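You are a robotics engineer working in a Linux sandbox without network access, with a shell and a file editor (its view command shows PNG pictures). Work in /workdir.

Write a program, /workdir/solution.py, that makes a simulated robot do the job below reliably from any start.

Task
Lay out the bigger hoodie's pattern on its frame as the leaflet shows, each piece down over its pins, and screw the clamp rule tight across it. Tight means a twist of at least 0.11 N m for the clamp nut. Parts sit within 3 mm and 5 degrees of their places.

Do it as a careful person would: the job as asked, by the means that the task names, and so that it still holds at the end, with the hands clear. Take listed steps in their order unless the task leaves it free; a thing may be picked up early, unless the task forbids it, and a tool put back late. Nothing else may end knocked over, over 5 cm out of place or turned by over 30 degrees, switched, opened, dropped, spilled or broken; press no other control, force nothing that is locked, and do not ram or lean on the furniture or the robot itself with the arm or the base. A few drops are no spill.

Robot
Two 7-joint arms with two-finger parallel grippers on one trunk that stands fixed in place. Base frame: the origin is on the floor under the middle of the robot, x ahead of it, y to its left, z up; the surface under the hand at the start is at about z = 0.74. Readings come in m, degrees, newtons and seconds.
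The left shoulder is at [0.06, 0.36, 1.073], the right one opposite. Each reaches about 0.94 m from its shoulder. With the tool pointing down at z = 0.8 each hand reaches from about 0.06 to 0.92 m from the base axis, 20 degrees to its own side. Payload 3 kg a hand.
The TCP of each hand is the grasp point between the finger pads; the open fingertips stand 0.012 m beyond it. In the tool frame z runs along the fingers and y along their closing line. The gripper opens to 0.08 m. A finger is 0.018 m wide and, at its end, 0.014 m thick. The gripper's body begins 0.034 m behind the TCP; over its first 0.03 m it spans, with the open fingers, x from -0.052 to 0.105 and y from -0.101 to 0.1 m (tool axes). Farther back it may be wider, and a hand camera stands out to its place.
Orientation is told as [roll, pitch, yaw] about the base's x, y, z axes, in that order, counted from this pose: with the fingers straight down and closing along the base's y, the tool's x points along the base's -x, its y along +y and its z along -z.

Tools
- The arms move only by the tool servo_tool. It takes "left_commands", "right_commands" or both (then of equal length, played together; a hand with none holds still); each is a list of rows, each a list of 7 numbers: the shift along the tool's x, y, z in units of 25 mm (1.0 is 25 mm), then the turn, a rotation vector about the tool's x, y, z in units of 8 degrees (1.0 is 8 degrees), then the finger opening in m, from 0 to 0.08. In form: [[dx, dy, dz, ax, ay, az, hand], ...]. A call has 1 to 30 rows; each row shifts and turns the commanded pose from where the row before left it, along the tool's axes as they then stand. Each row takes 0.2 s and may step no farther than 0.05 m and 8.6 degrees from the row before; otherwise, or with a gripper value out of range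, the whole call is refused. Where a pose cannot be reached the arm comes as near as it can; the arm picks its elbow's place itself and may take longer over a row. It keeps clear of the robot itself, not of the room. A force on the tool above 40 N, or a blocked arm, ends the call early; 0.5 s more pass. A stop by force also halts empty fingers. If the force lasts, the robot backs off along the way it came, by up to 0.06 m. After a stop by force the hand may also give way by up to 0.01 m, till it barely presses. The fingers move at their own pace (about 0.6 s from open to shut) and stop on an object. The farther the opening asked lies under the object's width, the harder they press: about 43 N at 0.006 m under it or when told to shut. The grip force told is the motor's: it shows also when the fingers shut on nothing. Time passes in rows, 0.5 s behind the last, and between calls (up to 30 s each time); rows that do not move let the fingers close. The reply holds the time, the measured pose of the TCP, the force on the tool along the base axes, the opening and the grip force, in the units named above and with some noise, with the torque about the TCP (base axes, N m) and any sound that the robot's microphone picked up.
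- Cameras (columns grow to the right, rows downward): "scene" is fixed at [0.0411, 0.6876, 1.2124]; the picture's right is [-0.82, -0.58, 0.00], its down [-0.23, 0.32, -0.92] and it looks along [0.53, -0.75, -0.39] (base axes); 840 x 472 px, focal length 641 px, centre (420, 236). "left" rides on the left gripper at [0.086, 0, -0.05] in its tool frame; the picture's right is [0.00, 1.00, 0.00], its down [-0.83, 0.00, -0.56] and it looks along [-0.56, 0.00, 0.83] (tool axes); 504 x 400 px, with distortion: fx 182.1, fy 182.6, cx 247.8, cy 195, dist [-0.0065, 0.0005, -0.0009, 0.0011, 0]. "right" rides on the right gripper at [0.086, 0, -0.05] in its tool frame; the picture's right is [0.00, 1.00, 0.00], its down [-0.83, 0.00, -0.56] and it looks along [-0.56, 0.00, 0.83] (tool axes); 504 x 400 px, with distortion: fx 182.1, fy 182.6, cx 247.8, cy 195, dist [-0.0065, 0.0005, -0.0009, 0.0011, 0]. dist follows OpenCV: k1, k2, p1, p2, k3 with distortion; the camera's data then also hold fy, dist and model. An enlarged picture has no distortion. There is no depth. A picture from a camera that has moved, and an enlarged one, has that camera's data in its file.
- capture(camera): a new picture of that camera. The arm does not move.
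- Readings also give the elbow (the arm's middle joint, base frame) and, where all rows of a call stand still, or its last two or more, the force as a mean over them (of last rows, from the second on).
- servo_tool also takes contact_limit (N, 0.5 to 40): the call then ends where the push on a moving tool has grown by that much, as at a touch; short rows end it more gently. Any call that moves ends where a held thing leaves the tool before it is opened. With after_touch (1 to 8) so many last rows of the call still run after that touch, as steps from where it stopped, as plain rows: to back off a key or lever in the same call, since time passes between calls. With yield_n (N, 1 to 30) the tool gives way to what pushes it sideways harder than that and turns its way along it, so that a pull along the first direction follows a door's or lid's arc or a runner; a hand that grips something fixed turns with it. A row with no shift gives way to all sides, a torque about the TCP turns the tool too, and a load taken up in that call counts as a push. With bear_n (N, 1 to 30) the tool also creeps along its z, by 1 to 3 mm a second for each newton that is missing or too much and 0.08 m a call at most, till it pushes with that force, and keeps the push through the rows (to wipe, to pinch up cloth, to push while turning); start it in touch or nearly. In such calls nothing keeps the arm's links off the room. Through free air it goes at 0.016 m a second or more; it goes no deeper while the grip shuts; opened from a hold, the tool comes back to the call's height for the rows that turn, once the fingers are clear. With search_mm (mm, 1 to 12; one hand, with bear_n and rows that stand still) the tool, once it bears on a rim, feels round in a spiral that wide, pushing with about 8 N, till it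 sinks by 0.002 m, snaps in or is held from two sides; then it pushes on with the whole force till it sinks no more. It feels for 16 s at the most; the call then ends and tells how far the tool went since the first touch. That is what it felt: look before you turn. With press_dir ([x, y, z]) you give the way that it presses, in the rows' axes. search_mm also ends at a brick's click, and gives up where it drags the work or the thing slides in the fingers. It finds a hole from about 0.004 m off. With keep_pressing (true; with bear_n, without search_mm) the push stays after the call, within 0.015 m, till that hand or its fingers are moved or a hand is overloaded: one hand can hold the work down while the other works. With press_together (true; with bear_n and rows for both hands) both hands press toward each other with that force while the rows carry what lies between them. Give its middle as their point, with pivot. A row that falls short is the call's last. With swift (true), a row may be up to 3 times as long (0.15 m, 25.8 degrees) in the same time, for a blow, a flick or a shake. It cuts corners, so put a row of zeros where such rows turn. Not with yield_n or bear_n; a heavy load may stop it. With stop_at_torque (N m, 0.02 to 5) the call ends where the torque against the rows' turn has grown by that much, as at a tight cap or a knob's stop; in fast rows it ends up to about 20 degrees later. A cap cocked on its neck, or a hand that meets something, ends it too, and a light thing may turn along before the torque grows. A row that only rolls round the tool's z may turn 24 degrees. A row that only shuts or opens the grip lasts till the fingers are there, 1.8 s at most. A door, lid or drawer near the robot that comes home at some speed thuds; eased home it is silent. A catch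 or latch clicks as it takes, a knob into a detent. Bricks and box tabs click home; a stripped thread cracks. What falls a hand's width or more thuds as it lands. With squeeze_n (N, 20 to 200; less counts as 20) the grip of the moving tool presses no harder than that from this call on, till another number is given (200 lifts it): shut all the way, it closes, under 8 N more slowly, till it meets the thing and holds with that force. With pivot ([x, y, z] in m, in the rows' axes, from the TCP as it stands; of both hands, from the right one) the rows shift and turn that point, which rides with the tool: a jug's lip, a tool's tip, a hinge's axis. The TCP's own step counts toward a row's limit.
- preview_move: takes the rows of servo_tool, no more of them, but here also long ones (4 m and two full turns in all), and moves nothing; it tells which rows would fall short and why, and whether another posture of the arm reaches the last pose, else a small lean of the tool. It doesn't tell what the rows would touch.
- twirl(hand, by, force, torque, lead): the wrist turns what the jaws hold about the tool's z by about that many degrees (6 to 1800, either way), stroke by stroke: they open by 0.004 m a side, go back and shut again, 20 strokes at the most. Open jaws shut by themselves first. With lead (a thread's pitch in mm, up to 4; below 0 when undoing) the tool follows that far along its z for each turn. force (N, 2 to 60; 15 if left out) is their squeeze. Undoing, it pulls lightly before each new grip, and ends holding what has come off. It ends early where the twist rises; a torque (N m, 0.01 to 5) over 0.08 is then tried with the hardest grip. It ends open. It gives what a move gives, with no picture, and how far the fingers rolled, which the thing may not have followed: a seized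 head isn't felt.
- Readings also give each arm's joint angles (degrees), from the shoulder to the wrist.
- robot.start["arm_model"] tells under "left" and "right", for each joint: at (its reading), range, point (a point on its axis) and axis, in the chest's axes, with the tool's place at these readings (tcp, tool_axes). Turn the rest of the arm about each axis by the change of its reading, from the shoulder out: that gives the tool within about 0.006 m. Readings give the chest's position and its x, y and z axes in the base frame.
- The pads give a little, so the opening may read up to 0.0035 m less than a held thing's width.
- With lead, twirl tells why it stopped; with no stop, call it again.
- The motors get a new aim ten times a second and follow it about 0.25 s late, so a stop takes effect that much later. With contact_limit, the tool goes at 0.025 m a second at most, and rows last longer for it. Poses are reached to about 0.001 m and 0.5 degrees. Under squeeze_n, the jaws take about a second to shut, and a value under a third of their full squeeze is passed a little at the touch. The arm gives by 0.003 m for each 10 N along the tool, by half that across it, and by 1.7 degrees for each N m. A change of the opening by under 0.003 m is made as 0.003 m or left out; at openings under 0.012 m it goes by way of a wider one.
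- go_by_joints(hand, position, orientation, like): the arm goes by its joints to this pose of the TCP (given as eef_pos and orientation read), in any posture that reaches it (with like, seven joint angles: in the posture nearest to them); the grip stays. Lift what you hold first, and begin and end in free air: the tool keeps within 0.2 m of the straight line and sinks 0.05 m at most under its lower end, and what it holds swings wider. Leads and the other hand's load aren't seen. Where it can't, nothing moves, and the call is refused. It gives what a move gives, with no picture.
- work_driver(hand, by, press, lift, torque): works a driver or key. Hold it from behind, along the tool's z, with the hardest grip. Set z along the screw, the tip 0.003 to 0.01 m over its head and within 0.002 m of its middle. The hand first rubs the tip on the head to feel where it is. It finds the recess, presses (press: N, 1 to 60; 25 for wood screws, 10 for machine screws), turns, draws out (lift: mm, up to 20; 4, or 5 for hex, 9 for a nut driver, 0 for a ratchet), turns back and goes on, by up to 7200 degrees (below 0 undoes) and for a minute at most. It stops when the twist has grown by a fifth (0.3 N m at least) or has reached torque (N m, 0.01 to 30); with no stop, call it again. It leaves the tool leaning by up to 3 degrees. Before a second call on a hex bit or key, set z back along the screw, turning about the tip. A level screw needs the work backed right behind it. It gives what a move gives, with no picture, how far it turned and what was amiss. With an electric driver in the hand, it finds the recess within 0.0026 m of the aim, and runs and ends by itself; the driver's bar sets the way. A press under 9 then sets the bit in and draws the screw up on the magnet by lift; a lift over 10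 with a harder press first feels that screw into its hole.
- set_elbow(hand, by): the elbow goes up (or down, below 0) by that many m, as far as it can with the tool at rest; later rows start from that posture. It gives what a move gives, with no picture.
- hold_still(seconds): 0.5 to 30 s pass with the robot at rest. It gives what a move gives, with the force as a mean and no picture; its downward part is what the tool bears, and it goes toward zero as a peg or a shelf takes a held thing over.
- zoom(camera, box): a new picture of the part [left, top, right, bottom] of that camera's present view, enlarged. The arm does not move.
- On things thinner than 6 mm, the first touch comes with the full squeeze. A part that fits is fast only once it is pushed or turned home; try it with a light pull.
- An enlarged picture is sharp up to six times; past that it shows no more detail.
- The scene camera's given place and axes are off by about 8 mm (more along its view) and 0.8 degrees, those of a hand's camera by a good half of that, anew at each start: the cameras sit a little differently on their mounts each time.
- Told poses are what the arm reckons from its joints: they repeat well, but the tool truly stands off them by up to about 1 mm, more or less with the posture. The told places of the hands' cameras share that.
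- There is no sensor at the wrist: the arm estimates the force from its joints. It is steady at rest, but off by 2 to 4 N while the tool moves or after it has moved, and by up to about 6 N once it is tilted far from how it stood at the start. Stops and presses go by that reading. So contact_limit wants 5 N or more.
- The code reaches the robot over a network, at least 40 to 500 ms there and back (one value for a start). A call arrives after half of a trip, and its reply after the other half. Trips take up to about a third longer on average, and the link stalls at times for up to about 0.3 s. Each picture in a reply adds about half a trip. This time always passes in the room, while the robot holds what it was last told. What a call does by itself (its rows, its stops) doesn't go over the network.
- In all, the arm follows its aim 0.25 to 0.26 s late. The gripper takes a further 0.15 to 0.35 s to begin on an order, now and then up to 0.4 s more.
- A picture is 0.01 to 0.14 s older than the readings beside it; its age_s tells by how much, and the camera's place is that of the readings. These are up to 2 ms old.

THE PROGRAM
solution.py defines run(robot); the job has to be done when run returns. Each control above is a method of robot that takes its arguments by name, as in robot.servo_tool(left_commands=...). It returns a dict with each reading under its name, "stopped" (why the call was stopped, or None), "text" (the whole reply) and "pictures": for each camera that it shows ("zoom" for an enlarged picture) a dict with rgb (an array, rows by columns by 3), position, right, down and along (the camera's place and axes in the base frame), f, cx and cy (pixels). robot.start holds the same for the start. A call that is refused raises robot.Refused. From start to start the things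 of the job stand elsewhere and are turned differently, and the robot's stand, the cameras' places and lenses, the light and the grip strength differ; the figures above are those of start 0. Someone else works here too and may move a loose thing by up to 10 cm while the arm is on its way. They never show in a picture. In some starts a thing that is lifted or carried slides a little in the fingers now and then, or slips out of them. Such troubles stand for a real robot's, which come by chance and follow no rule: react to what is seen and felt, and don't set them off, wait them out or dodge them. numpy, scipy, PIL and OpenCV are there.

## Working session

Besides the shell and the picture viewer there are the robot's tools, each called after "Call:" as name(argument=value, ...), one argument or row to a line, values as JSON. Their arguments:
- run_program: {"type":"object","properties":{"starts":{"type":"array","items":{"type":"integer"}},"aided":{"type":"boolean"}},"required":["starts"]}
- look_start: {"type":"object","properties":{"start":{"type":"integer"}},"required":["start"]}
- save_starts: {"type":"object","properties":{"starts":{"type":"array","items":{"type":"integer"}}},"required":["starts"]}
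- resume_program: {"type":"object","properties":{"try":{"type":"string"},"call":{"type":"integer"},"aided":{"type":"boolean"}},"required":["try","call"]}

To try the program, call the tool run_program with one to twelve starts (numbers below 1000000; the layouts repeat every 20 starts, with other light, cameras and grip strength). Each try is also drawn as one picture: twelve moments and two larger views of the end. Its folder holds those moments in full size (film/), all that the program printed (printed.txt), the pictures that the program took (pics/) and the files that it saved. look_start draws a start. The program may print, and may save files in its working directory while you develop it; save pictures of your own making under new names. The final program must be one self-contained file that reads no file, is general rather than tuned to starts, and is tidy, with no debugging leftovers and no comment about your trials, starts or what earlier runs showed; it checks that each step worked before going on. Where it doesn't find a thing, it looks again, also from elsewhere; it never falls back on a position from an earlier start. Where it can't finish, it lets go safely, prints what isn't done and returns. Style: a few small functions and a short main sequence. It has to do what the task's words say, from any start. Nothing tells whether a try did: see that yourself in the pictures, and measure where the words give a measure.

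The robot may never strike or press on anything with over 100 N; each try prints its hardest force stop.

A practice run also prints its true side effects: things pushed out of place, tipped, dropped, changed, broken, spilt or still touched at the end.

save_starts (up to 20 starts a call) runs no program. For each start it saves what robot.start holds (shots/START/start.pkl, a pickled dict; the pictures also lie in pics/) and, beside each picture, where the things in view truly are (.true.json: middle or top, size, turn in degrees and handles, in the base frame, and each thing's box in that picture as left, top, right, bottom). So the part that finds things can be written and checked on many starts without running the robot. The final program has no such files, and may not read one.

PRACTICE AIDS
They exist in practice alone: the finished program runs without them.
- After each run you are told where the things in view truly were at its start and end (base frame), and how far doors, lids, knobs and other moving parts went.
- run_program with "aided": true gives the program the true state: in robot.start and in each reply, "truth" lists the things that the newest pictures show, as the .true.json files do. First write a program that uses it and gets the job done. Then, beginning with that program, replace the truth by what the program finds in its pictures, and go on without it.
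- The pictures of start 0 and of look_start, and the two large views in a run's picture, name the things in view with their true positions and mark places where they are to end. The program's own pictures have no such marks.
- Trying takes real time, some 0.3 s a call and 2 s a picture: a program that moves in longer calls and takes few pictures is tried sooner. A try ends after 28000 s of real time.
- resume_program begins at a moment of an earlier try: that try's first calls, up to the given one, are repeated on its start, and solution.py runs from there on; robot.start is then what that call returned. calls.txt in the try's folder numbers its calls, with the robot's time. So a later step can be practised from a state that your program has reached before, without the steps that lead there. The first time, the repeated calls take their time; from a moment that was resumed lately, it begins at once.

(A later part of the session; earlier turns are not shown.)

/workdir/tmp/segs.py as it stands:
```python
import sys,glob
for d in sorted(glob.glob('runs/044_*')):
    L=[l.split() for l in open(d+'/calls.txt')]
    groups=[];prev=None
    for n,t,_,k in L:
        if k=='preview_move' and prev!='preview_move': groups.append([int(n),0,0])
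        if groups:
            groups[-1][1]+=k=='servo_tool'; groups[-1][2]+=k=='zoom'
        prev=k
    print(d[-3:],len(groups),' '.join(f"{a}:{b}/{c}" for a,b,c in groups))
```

Call:
run_program(
  starts=[201,205,207,208,209,211,212,213,214,215,216,218],
)

```text
start 201: the program ran to its end; ended at 1415 s after 848 calls; force stops 0; side effects: none; picture: runs/044_start201/film.png
truly, at the start (base frame, m): front piece middle [0.5, 0.315, 0.76], turned -86.0 degrees; front piece middle [0.68, -0.205, 0.76], turned -93.0 degrees; yoke piece middle [0.71, -0.29, 0.76], turned -78.0 degrees; yoke piece middle [0.62, 0.225, 0.76], turned -98.0 degrees; side panel middle [0.51, 0.245, 0.76], turned -93.0 degrees; side panel middle [0.677, -0.378, 0.751], turned 74.0 degrees; sleeve piece middle [0.51, -0.205, 0.76], turned -87.0 degrees; sleeve piece middle [0.63, 0.315, 0.76], turned -94.0 degrees; cuff piece middle [0.76, 0.331, 0.76], turned 85.0 degrees; cuff piece middle [0.585, -0.29, 0.76], turned -104.0 degrees; hood half middle [0.693, 0.221, 0.76], turned 46.0 degrees; hood half middle [0.595, -0.215, 0.76], turned -110.0 degrees; centre strip middle [0.5, -0.262, 0.76], turned -90.0 degrees; neck insert middle [0.647, -0.29, 0.76], turned -65.0 degrees; hood gusset middle [0.51, 0.2, 0.76], turned -85.0 degrees; hem band middle [0.476, -0.052, 0.76], turned -90.0 degrees
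truly, at the end (base frame, m): front piece middle [0.581, -0.026, 0.774], turned -90.0 degrees; front piece middle [0.581, 0.045, 0.774], turned -90.0 degrees; yoke piece middle [0.65, -0.025, 0.774], turned -90.0 degrees; yoke piece middle [0.65, 0.045, 0.774], turned -90.0 degrees; side panel middle [0.581, 0.082, 0.774], turned -90.0 degrees; side panel middle [0.581, -0.061, 0.774], turned -90.0 degrees; sleeve piece middle [0.605, -0.095, 0.774], turned -90.0 degrees; sleeve piece middle [0.605, 0.115, 0.774], turned -90.0 degrees; cuff piece middle [0.544, 0.115, 0.774], turned 90.0 degrees; cuff piece middle [0.544, -0.095, 0.774], turned -90.0 degrees; hood half middle [0.699, -0.021, 0.774], turned -90.0 degrees; hood half middle [0.699, 0.041, 0.774], turned -90.0 degrees; centre strip middle [0.581, 0.01, 0.774], turned -90.0 degrees; neck insert middle [0.65, 0.01, 0.774], turned -91.0 degrees; hood gusset middle [0.699, 0.01, 0.774], turned -90.0 degrees; hem band middle [0.524, 0.01, 0.774], turned -90.0 degrees
Done: the pattern is laid out and the clamp rule is screwed tight.

start 205: the program ran to its end; ended at 1421 s after 843 calls; force stops 0; side effects: none; picture: runs/044_start205/film.png
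truly, at the start (base frame, m): front piece middle [0.35, 0.265, 0.76], turned -86.0 degrees; front piece middle [0.53, -0.255, 0.76], turned -93.0 degrees; yoke piece middle [0.56, -0.34, 0.76], turned -78.0 degrees; yoke piece middle [0.47, 0.175, 0.76], turned -98.0 degrees; side panel middle [0.36, 0.195, 0.76], turned -93.0 degrees; side panel middle [0.424, -0.467, 0.751], turned -111.0 degrees; sleeve piece middle [0.36, -0.255, 0.76], turned -87.0 degrees; sleeve piece middle [0.48, 0.265, 0.76], turned -94.0 degrees; cuff piece middle [0.582, 0.384, 0.751], turned -179.0 degrees; cuff piece middle [0.435, -0.34, 0.76], turned -104.0 degrees; hood half middle [0.555, 0.185, 0.76], turned -75.0 degrees; hood half middle [0.445, -0.265, 0.76], turned -110.0 degrees; centre strip middle [0.35, -0.312, 0.76], turned -90.0 degrees; neck insert middle [0.497, -0.34, 0.76], turned -65.0 degrees; hood gusset middle [0.386, 0.149, 0.76], turned 71.0 degrees; hem band middle [0.326, -0.102, 0.76], turned -90.0 degrees
truly, at the end (base frame, m): front piece middle [0.43, -0.074, 0.774], turned -90.0 degrees; front piece middle [0.43, -0.003, 0.774], turned -90.0 degrees; yoke piece middle [0.499, -0.074, 0.774], turned -90.0 degrees; yoke piece middle [0.499, -0.003, 0.774], turned -90.0 degrees; side panel middle [0.43, 0.033, 0.774], turned -90.0 degrees; side panel middle [0.43, -0.11, 0.774], turned -90.0 degrees; sleeve piece middle [0.454, -0.144, 0.774], turned -90.0 degrees; sleeve piece middle [0.454, 0.065, 0.774], turned -90.0 degrees; cuff piece middle [0.393, 0.066, 0.774], turned 89.0 degrees; cuff piece middle [0.393, -0.144, 0.774], turned -90.0 degrees; hood half middle [0.549, -0.069, 0.774], turned -90.0 degrees; hood half middle [0.548, -0.008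, 0.774], turned -90.0 degrees; centre strip middle [0.43, -0.039, 0.774], turned -90.0 degrees; neck insert middle [0.499, -0.039, 0.774], turned -90.0 degrees; hood gusset middle [0.548, -0.038, 0.774], turned 90.0 degrees; hem band middle [0.373, -0.039, 0.774], turned -90.0 degrees
Done: the pattern is laid out and the clamp rule is screwed tight.

start 207: the program ran to its end; ended at 1356 s after 828 calls; force stops 0; side effects: none; picture: runs/044_start207/film.png
truly, at the start (base frame, m): front piece middle [0.45, 0.315, 0.76], turned -86.0 degrees; front piece middle [0.63, -0.205, 0.76], turned -93.0 degrees; yoke piece middle [0.66, -0.29, 0.76], turned -78.0 degrees; yoke piece middle [0.57, 0.225, 0.76], turned -98.0 degrees; side panel middle [0.585, 0.44, 0.751], turned 22.0 degrees; side panel middle [0.664, -0.403, 0.751], turned 39.0 degrees; sleeve piece middle [0.46, -0.205, 0.76], turned -87.0 degrees; sleeve piece middle [0.58, 0.315, 0.76], turned -94.0 degrees; cuff piece middle [0.75, 0.352, 0.76], turned 129.0 degrees; cuff piece middle [0.535, -0.29, 0.76], turned -104.0 degrees; hood half middle [0.641, 0.215, 0.76], turned -147.0 degrees; hood half middle [0.545, -0.215, 0.76], turned -110.0 degrees; centre strip middle [0.45, -0.262, 0.76], turned -90.0 degrees; neck insert middle [0.597, -0.29, 0.76], turned -65.0 degrees; hood gusset middle [0.46, 0.2, 0.76], turned -85.0 degrees; hem band middle [0.426, -0.052, 0.76], turned -90.0 degrees
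truly, at the end (base frame, m): front piece middle [0.53, -0.025, 0.774], turned -90.0 degrees; front piece middle [0.529, 0.046, 0.774], turned -90.0 degrees; yoke piece middle [0.599, -0.025, 0.774], turned -90.0 degrees; yoke piece middle [0.599, 0.047, 0.774], turned -89.0 degrees; side panel middle [0.53, 0.082, 0.774], turned -89.0 degrees; side panel middle [0.53, -0.061, 0.774], turned -90.0 degrees; sleeve piece middle [0.554, -0.094, 0.774], turned -89.0 degrees; sleeve piece middle [0.553, 0.115, 0.774], turned -90.0 degrees; cuff piece middle [0.492, 0.116, 0.774], turned 91.0 degrees; cuff piece middle [0.493, -0.095, 0.774], turned -90.0 degrees; hood half middle [0.648, -0.02, 0.774], turned -90.0 degrees; hood half middle [0.648, 0.042, 0.774], turned -90.0 degrees; centre strip middle [0.53, 0.011, 0.774], turned -90.0 degrees; neck insert middle [0.599, 0.011, 0.774], turned -89.0 degrees; hood gusset middle [0.648, 0.011, 0.774], turned -90.0 degrees; hem band middle [0.473, 0.011, 0.774], turned -90.0 degrees
Done: the pattern is laid out and the clamp rule is screwed tight.

start 208: the program ran to its end; ended at 1430 s after 908 calls; force stops 0; side effects: none; picture: runs/044_start208/film.png
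truly, at the start (base frame, m): front piece middle [0.35, 0.265, 0.76], turned -86.0 degrees; front piece middle [0.53, -0.255, 0.76], turned -93.0 degrees; yoke piece middle [0.56, -0.34, 0.76], turned -78.0 degrees; yoke piece middle [0.426, 0.154, 0.76], turned -5.0 degrees; side panel middle [0.493, 0.374, 0.751], turned -73.0 degrees; side panel middle [0.402, -0.418, 0.757], turned 129.0 degrees; sleeve piece middle [0.36, -0.255, 0.76], turned -87.0 degrees; sleeve piece middle [0.48, 0.265, 0.76], turned -94.0 degrees; cuff piece middle [0.612, 0.298, 0.76], turned -24.0 degrees; cuff piece middle [0.435, -0.34, 0.76], turned -104.0 degrees; hood half middle [0.555, 0.185, 0.76], turned -75.0 degrees; hood half middle [0.445, -0.265, 0.76], turned -110.0 degrees; centre strip middle [0.35, -0.312, 0.76], turned -90.0 degrees; neck insert middle [0.497, -0.34, 0.76], turned -65.0 degrees; hood gusset middle [0.315, 0.184, 0.76], turned 154.0 degrees; hem band middle [0.326, -0.102, 0.76], turned -90.0 degrees
truly, at the end (base frame, m): front piece middle [0.431, -0.075, 0.774], turned -90.0 degrees; front piece middle [0.431, -0.003, 0.774], turned -90.0 degrees; yoke piece middle [0.501, -0.074, 0.774], turned -90.0 degrees; yoke piece middle [0.5, -0.004, 0.774], turned -90.0 degrees; side panel middle [0.431, 0.033, 0.774], turned -90.0 degrees; side panel middle [0.431, -0.11, 0.774], turned -90.0 degrees; sleeve piece middle [0.455, -0.144, 0.774], turned -90.0 degrees; sleeve piece middle [0.455, 0.065, 0.774], turned -90.0 degrees; cuff piece middle [0.394, 0.066, 0.774], turned -90.0 degrees; cuff piece middle [0.394, -0.144, 0.774], turned -89.0 degrees; hood half middle [0.55, -0.07, 0.774], turned -90.0 degrees; hood half middle [0.549, -0.008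, 0.774], turned -90.0 degrees; centre strip middle [0.431, -0.039, 0.774], turned -90.0 degrees; neck insert middle [0.5, -0.039, 0.774], turned -90.0 degrees; hood gusset middle [0.549, -0.039, 0.774], turned 90.0 degrees; hem band middle [0.374, -0.039, 0.774], turned -90.0 degrees
Done: the pattern is laid out and the clamp rule is screwed tight.

start 209: the program ran to its end; ended at 1598 s after 877 calls; force stops 0; side effects: none; picture: runs/044_start209/film.png
truly, at the start (base frame, m): front piece middle [0.5, 0.265, 0.76], turned -86.0 degrees; front piece middle [0.68, -0.255, 0.76], turned -93.0 degrees; yoke piece middle [0.71, -0.34, 0.76], turned -78.0 degrees; yoke piece middle [0.62, 0.175, 0.76], turned -98.0 degrees; side panel middle [0.51, 0.195, 0.76], turned -93.0 degrees; side panel middle [0.463, -0.385, 0.76], turned 7.0 degrees; sleeve piece middle [0.51, -0.255, 0.76], turned -87.0 degrees; sleeve piece middle [0.63, 0.265, 0.76], turned -94.0 degrees; cuff piece middle [0.776, 0.341, 0.749], turned 168.0 degrees; cuff piece middle [0.585, -0.34, 0.76], turned -104.0 degrees; hood half middle [0.705, 0.185, 0.76], turned -75.0 degrees; hood half middle [0.595, -0.265, 0.76], turned -110.0 degrees; centre strip middle [0.5, -0.312, 0.76], turned -90.0 degrees; neck insert middle [0.647, -0.34, 0.76], turned -65.0 degrees; hood gusset middle [0.51, 0.15, 0.76], turned -85.0 degrees; hem band middle [0.476, -0.102, 0.76], turned -90.0 degrees
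truly, at the end (base frame, m): front piece middle [0.58, -0.075, 0.774], turned -90.0 degrees; front piece middle [0.58, -0.004, 0.774], turned -90.0 degrees; yoke piece middle [0.649, -0.074, 0.774], turned -90.0 degrees; yoke piece middle [0.649, -0.003, 0.774], turned -90.0 degrees; side panel middle [0.58, 0.033, 0.774], turned -90.0 degrees; side panel middle [0.58, -0.11, 0.774], turned -90.0 degrees; sleeve piece middle [0.604, -0.143, 0.774], turned -90.0 degrees; sleeve piece middle [0.603, 0.066, 0.774], turned -89.0 degrees; cuff piece middle [0.542, 0.066, 0.774], turned 91.0 degrees; cuff piece middle [0.544, -0.144, 0.774], turned -90.0 degrees; hood half middle [0.699, -0.069, 0.774], turned -90.0 degrees; hood half middle [0.698, -0.007, 0.774], turned -90.0 degrees; centre strip middle [0.58, -0.039, 0.774], turned -90.0 degrees; neck insert middle [0.649, -0.039, 0.774], turned -89.0 degrees; hood gusset middle [0.698, -0.038, 0.774], turned -90.0 degrees; hem band middle [0.523, -0.039, 0.774], turned -90.0 degrees
Done: the pattern is laid out and the clamp rule is screwed tight.

start 211: the program ran to its end; ended at 1597 s after 821 calls; force stops 0; side effects: none; picture: runs/044_start211/film.png
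truly, at the start (base frame, m): front piece middle [0.45, 0.315, 0.76], turned -86.0 degrees; front piece middle [0.63, -0.205, 0.76], turned -93.0 degrees; yoke piece middle [0.66, -0.29, 0.76], turned -78.0 degrees; yoke piece middle [0.57, 0.225, 0.76], turned -98.0 degrees; side panel middle [0.46, 0.245, 0.76], turned -93.0 degrees; side panel middle [0.666, -0.4, 0.751], turned -46.0 degrees; sleeve piece middle [0.46, -0.205, 0.76], turned -87.0 degrees; sleeve piece middle [0.58, 0.315, 0.76], turned -94.0 degrees; cuff piece middle [0.719, 0.412, 0.751], turned -114.0 degrees; cuff piece middle [0.535, -0.29, 0.76], turned -104.0 degrees; hood half middle [0.655, 0.235, 0.76], turned -75.0 degrees; hood half middle [0.545, -0.215, 0.76], turned -110.0 degrees; centre strip middle [0.45, -0.262, 0.76], turned -90.0 degrees; neck insert middle [0.597, -0.29, 0.76], turned -65.0 degrees; hood gusset middle [0.46, 0.2, 0.76], turned -85.0 degrees; hem band middle [0.426, -0.052, 0.76], turned -90.0 degrees
truly, at the end (base frame, m): front piece middle [0.531, -0.026, 0.774], turned -90.0 degrees; front piece middle [0.531, 0.045, 0.774], turned -90.0 degrees; yoke piece middle [0.6, -0.026, 0.774], turned -90.0 degrees; yoke piece middle [0.601, 0.046, 0.774], turned -90.0 degrees; side panel middle [0.531, 0.082, 0.774], turned -90.0 degrees; side panel middle [0.531, -0.062, 0.774], turned -90.0 degrees; sleeve piece middle [0.555, -0.095, 0.774], turned -90.0 degrees; sleeve piece middle [0.556, 0.115, 0.774], turned -90.0 degrees; cuff piece middle [0.494, 0.115, 0.774], turned 90.0 degrees; cuff piece middle [0.493, -0.095, 0.774], turned -90.0 degrees; hood half middle [0.649, -0.021, 0.774], turned -90.0 degrees; hood half middle [0.65, 0.041, 0.774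], turned -91.0 degrees; centre strip middle [0.531, 0.01, 0.774], turned -90.0 degrees; neck insert middle [0.6, 0.01, 0.774], turned -90.0 degrees; hood gusset middle [0.649, 0.01, 0.774], turned -90.0 degrees; hem band middle [0.474, 0.01, 0.774], turned -90.0 degrees
Done: the pattern is laid out and the clamp rule is screwed tight.

start 212: the program ran to its end; ended at 1490 s after 895 calls; force stops 0; side effects: none; picture: runs/044_start212/film.png
truly, at the start (base frame, m): front piece middle [0.55, 0.315, 0.76], turned -86.0 degrees; front piece middle [0.73, -0.205, 0.76], turned -93.0 degrees; yoke piece middle [0.76, -0.29, 0.76], turned -78.0 degrees; yoke piece middle [0.67, 0.225, 0.76], turned -98.0 degrees; side panel middle [0.784, 0.364, 0.76], turned 173.0 degrees; side panel middle [0.513, -0.367, 0.756], turned -120.0 degrees; sleeve piece middle [0.56, -0.205, 0.76], turned -87.0 degrees; sleeve piece middle [0.68, 0.315, 0.76], turned -94.0 degrees; cuff piece middle [0.637, 0.432, 0.751], turned 96.0 degrees; cuff piece middle [0.635, -0.29, 0.76], turned -104.0 degrees; hood half middle [0.755, 0.235, 0.76], turned -75.0 degrees; hood half middle [0.645, -0.215, 0.76], turned -110.0 degrees; centre strip middle [0.55, -0.262, 0.76], turned -90.0 degrees; neck insert middle [0.697, -0.29, 0.76], turned -65.0 degrees; hood gusset middle [0.537, 0.239, 0.76], turned -61.0 degrees; hem band middle [0.526, -0.052, 0.76], turned -90.0 degrees
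truly, at the end (base frame, m): front piece middle [0.631, -0.026, 0.774], turned -90.0 degrees; front piece middle [0.63, 0.045, 0.774], turned -90.0 degrees; yoke piece middle [0.7, -0.026, 0.774], turned -90.0 degrees; yoke piece middle [0.7, 0.045, 0.774], turned -90.0 degrees; side panel middle [0.63, 0.081, 0.774], turned -90.0 degrees; side panel middle [0.631, -0.061, 0.774], turned -90.0 degrees; sleeve piece middle [0.655, -0.095, 0.774], turned -90.0 degrees; sleeve piece middle [0.655, 0.114, 0.774], turned -90.0 degrees; cuff piece middle [0.594, 0.115, 0.774], turned 91.0 degrees; cuff piece middle [0.594, -0.095, 0.774], turned -89.0 degrees; hood half middle [0.749, -0.021, 0.774], turned -90.0 degrees; hood half middle [0.749, 0.041, 0.774], turned -90.0 degrees; centre strip middle [0.631, 0.01, 0.774], turned -90.0 degrees; neck insert middle [0.7, 0.01, 0.774], turned -89.0 degrees; hood gusset middle [0.749, 0.01, 0.774], turned -90.0 degrees; hem band middle [0.574, 0.01, 0.774], turned -90.0 degrees
Done: the pattern is laid out and the clamp rule is screwed tight.

start 213: the program ran to its end; ended at 1463 s after 894 calls; force stops 0; side effects: none; picture: runs/044_start213/film.png
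truly, at the start (base frame, m): front piece middle [0.5, 0.315, 0.76], turned -86.0 degrees; front piece middle [0.68, -0.205, 0.76], turned -93.0 degrees; yoke piece middle [0.71, -0.29, 0.76], turned -78.0 degrees; yoke piece middle [0.62, 0.225, 0.76], turned -98.0 degrees; side panel middle [0.514, 0.451, 0.751], turned -8.0 degrees; side panel middle [0.505, -0.334, 0.76], turned -59.0 degrees; sleeve piece middle [0.51, -0.205, 0.76], turned -87.0 degrees; sleeve piece middle [0.63, 0.315, 0.76], turned -94.0 degrees; cuff piece middle [0.788, 0.319, 0.76], turned -82.0 degrees; cuff piece middle [0.585, -0.29, 0.76], turned -104.0 degrees; hood half middle [0.705, 0.235, 0.76], turned -75.0 degrees; hood half middle [0.595, -0.215, 0.76], turned -110.0 degrees; centre strip middle [0.5, -0.262, 0.76], turned -90.0 degrees; neck insert middle [0.647, -0.29, 0.76], turned -65.0 degrees; hood gusset middle [0.51, 0.2, 0.76], turned -85.0 degrees; hem band middle [0.476, -0.052, 0.76], turned -90.0 degrees
truly, at the end (base frame, m): front piece middle [0.58, -0.027, 0.774], turned -90.0 degrees; front piece middle [0.581, 0.044, 0.774], turned -91.0 degrees; yoke piece middle [0.65, -0.027, 0.774], turned -91.0 degrees; yoke piece middle [0.651, 0.044, 0.774], turned -91.0 degrees; side panel middle [0.581, 0.08, 0.774], turned -90.0 degrees; side panel middle [0.58, -0.063, 0.774], turned -91.0 degrees; sleeve piece middle [0.604, -0.096, 0.774], turned -90.0 degrees; sleeve piece middle [0.606, 0.113, 0.774], turned -90.0 degrees; cuff piece middle [0.544, 0.114, 0.774], turned -90.0 degrees; cuff piece middle [0.543, -0.097, 0.774], turned -91.0 degrees; hood half middle [0.699, -0.024, 0.774], turned -91.0 degrees; hood half middle [0.7, 0.039, 0.774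], turned -91.0 degrees; centre strip middle [0.58, 0.009, 0.774], turned -90.0 degrees; neck insert middle [0.65, 0.008, 0.774], turned -90.0 degrees; hood gusset middle [0.699, 0.008, 0.774], turned -90.0 degrees; hem band middle [0.524, 0.009, 0.774], turned -90.0 degrees
Done: the pattern is laid out and the clamp rule is screwed tight.

start 214: the program ran to its end; ended at 1835 s after 1441 calls; force stops 1, the hardest at 40 N; side effects: none; picture: runs/044_start214/film.png
truly, at the start (base frame, m): front piece middle [0.35, 0.365, 0.76], turned -86.0 degrees; front piece middle [0.53, -0.155, 0.76], turned -93.0 degrees; yoke piece middle [0.578, -0.248, 0.76], turned 117.0 degrees; yoke piece middle [0.47, 0.275, 0.76], turned -98.0 degrees; side panel middle [0.36, 0.295, 0.76], turned -93.0 degrees; side panel middle [0.323, -0.32, 0.751], turned -65.0 degrees; sleeve piece middle [0.36, -0.155, 0.76], turned -87.0 degrees; sleeve piece middle [0.48, 0.365, 0.76], turned -94.0 degrees; cuff piece middle [0.554, 0.471, 0.751], turned -26.0 degrees; cuff piece middle [0.435, -0.24, 0.76], turned -104.0 degrees; hood half middle [0.555, 0.285, 0.76], turned -75.0 degrees; hood half middle [0.445, -0.165, 0.76], turned -110.0 degrees; centre strip middle [0.35, -0.212, 0.76], turned -90.0 degrees; neck insert middle [0.497, -0.24, 0.76], turned -65.0 degrees; hood gusset middle [0.36, 0.25, 0.76], turned -85.0 degrees; hem band middle [0.326, -0.002, 0.76], turned -90.0 degrees
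truly, at the end (base frame, m): front piece middle [0.428, 0.026, 0.774], turned -90.0 degrees; front piece middle [0.427, 0.096, 0.774], turned -90.0 degrees; yoke piece middle [0.497, 0.026, 0.774], turned -89.0 degrees; yoke piece middle [0.497, 0.097, 0.774], turned -90.0 degrees; side panel middle [0.427, 0.133, 0.774], turned -90.0 degrees; side panel middle [0.428, -0.011, 0.774], turned -90.0 degrees; sleeve piece middle [0.452, -0.044, 0.774], turned -90.0 degrees; sleeve piece middle [0.451, 0.166, 0.774], turned -90.0 degrees; cuff piece middle [0.39, 0.165, 0.774], turned -90.0 degrees; cuff piece middle [0.391, -0.044, 0.774], turned -90.0 degrees; hood half middle [0.546, 0.031, 0.774], turned -90.0 degrees; hood half middle [0.546, 0.093, 0.774], turned -90.0 degrees; centre strip middle [0.427, 0.061, 0.774], turned -90.0 degrees; neck insert middle [0.497, 0.061, 0.774], turned -90.0 degrees; hood gusset middle [0.546, 0.062, 0.774], turned -90.0 degrees; hem band middle [0.37, 0.06, 0.774], turned -90.0 degrees
Done: the pattern is laid out and the clamp rule is screwed tight.

start 215: the program ran to its end; ended at 1309 s after 802 calls; force stops 0; side effects: none; picture: runs/044_start215/film.png
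truly, at the start (base frame, m): front piece middle [0.45, 0.265, 0.76], turned -86.0 degrees; front piece middle [0.63, -0.255, 0.76], turned -93.0 degrees; yoke piece middle [0.66, -0.34, 0.76], turned -78.0 degrees; yoke piece middle [0.57, 0.175, 0.76], turned -98.0 degrees; side panel middle [0.438, 0.203, 0.76], turned -82.0 degrees; side panel middle [0.363, -0.257, 0.757], turned 12.0 degrees; sleeve piece middle [0.46, -0.255, 0.76], turned -87.0 degrees; sleeve piece middle [0.58, 0.265, 0.76], turned -94.0 degrees; cuff piece middle [0.773, 0.294, 0.76], turned -147.0 degrees; cuff piece middle [0.541, -0.35, 0.76], turned 101.0 degrees; hood half middle [0.641, 0.173, 0.76], turned 28.0 degrees; hood half middle [0.545, -0.265, 0.76], turned -110.0 degrees; centre strip middle [0.45, -0.312, 0.76], turned -90.0 degrees; neck insert middle [0.597, -0.34, 0.76], turned -65.0 degrees; hood gusset middle [0.46, 0.15, 0.76], turned -85.0 degrees; hem band middle [0.426, -0.102, 0.76], turned -90.0 degrees
truly, at the end (base frame, m): front piece middle [0.531, -0.076, 0.774], turned -90.0 degrees; front piece middle [0.53, -0.005, 0.774], turned -90.0 degrees; yoke piece middle [0.6, -0.076, 0.774], turned -90.0 degrees; yoke piece middle [0.6, -0.005, 0.774], turned -90.0 degrees; side panel middle [0.531, 0.031, 0.774], turned -90.0 degrees; side panel middle [0.53, -0.111, 0.774], turned -90.0 degrees; sleeve piece middle [0.554, -0.145, 0.774], turned -90.0 degrees; sleeve piece middle [0.555, 0.065, 0.774], turned -90.0 degrees; cuff piece middle [0.494, 0.066, 0.774], turned 90.0 degrees; cuff piece middle [0.493, -0.145, 0.774], turned 91.0 degrees; hood half middle [0.649, -0.071, 0.774], turned -90.0 degrees; hood half middle [0.649, -0.009, 0.774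], turned -90.0 degrees; centre strip middle [0.53, -0.04, 0.774], turned -90.0 degrees; neck insert middle [0.6, -0.041, 0.774], turned -90.0 degrees; hood gusset middle [0.649, -0.041, 0.774], turned -90.0 degrees; hem band middle [0.473, -0.04, 0.774], turned -90.0 degrees
Done: the pattern is laid out and the clamp rule is screwed tight.

start 216: the program ran to its end; ended at 1251 s after 788 calls; force stops 0; side effects: none; picture: runs/044_start216/film.png
truly, at the start (base frame, m): front piece middle [0.45, 0.265, 0.76], turned -86.0 degrees; front piece middle [0.63, -0.255, 0.76], turned -93.0 degrees; yoke piece middle [0.672, -0.346, 0.76], turned 44.0 degrees; yoke piece middle [0.575, 0.157, 0.76], turned 1.0 degrees; side panel middle [0.46, 0.195, 0.76], turned -93.0 degrees; side panel middle [0.549, -0.435, 0.751], turned 87.0 degrees; sleeve piece middle [0.46, -0.255, 0.76], turned -87.0 degrees; sleeve piece middle [0.58, 0.265, 0.76], turned -94.0 degrees; cuff piece middle [0.759, 0.269, 0.76], turned 22.0 degrees; cuff piece middle [0.535, -0.34, 0.76], turned -104.0 degrees; hood half middle [0.655, 0.185, 0.76], turned -75.0 degrees; hood half middle [0.545, -0.265, 0.76], turned -110.0 degrees; centre strip middle [0.45, -0.312, 0.76], turned -90.0 degrees; neck insert middle [0.597, -0.34, 0.76], turned -65.0 degrees; hood gusset middle [0.46, 0.15, 0.76], turned -85.0 degrees; hem band middle [0.426, -0.102, 0.76], turned -90.0 degrees
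truly, at the end (base frame, m): front piece middle [0.53, -0.076, 0.774], turned -90.0 degrees; front piece middle [0.53, -0.005, 0.774], turned -90.0 degrees; yoke piece middle [0.6, -0.076, 0.774], turned -90.0 degrees; yoke piece middle [0.6, -0.005, 0.774], turned -89.0 degrees; side panel middle [0.531, 0.032, 0.774], turned -90.0 degrees; side panel middle [0.53, -0.112, 0.774], turned -90.0 degrees; sleeve piece middle [0.554, -0.145, 0.774], turned -90.0 degrees; sleeve piece middle [0.554, 0.065, 0.774], turned -90.0 degrees; cuff piece middle [0.493, 0.065, 0.774], turned -91.0 degrees; cuff piece middle [0.493, -0.145, 0.774], turned -90.0 degrees; hood half middle [0.649, -0.071, 0.774], turned -90.0 degrees; hood half middle [0.649, -0.009, 0.774], turned -90.0 degrees; centre strip middle [0.53, -0.04, 0.774], turned -90.0 degrees; neck insert middle [0.6, -0.04, 0.774], turned -90.0 degrees; hood gusset middle [0.649, -0.04, 0.774], turned -90.0 degrees; hem band middle [0.473, -0.04, 0.774], turned -90.0 degrees
Done: the pattern is laid out and the clamp rule is screwed tight.

start 218: the program ran to its end; ended at 1388 s after 878 calls; force stops 0; side effects: none; picture: runs/044_start218/film.png
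truly, at the start (base frame, m): front piece middle [0.45, 0.315, 0.76], turned -86.0 degrees; front piece middle [0.63, -0.205, 0.76], turned -93.0 degrees; yoke piece middle [0.66, -0.29, 0.76], turned -78.0 degrees; yoke piece middle [0.545, 0.223, 0.76], turned 82.0 degrees; side panel middle [0.46, 0.245, 0.76], turned -93.0 degrees; side panel middle [0.551, -0.387, 0.751], turned 93.0 degrees; sleeve piece middle [0.46, -0.205, 0.76], turned -87.0 degrees; sleeve piece middle [0.58, 0.315, 0.76], turned -94.0 degrees; cuff piece middle [0.744, 0.376, 0.757], turned 44.0 degrees; cuff piece middle [0.535, -0.29, 0.76], turned -104.0 degrees; hood half middle [0.655, 0.235, 0.76], turned -75.0 degrees; hood half middle [0.545, -0.215, 0.76], turned -110.0 degrees; centre strip middle [0.468, -0.293, 0.76], turned 170.0 degrees; neck insert middle [0.597, -0.29, 0.76], turned -65.0 degrees; hood gusset middle [0.46, 0.2, 0.76], turned -85.0 degrees; hem band middle [0.426, -0.052, 0.76], turned -90.0 degrees
truly, at the end (base frame, m): front piece middle [0.531, -0.026, 0.774], turned -89.0 degrees; front piece middle [0.53, 0.045, 0.774], turned -90.0 degrees; yoke piece middle [0.6, -0.025, 0.774], turned -90.0 degrees; yoke piece middle [0.6, 0.046, 0.774], turned -90.0 degrees; side panel middle [0.53, 0.081, 0.774], turned -90.0 degrees; side panel middle [0.531, -0.062, 0.774], turned -90.0 degrees; sleeve piece middle [0.556, -0.095, 0.774], turned -90.0 degrees; sleeve piece middle [0.554, 0.114, 0.774], turned -90.0 degrees; cuff piece middle [0.493, 0.114, 0.774], turned -88.0 degrees; cuff piece middle [0.494, -0.096, 0.774], turned -90.0 degrees; hood half middle [0.65, -0.021, 0.774], turned -90.0 degrees; hood half middle [0.649, 0.041, 0.774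], turned -90.0 degrees; centre strip middle [0.531, 0.01, 0.774], turned -90.0 degrees; neck insert middle [0.6, 0.01, 0.774], turned -89.0 degrees; hood gusset middle [0.65, 0.011, 0.774], turned -90.0 degrees; hem band middle [0.474, 0.009, 0.774], turned -90.0 degrees
Done: the pattern is laid out and the clamp rule is screwed tight.
```

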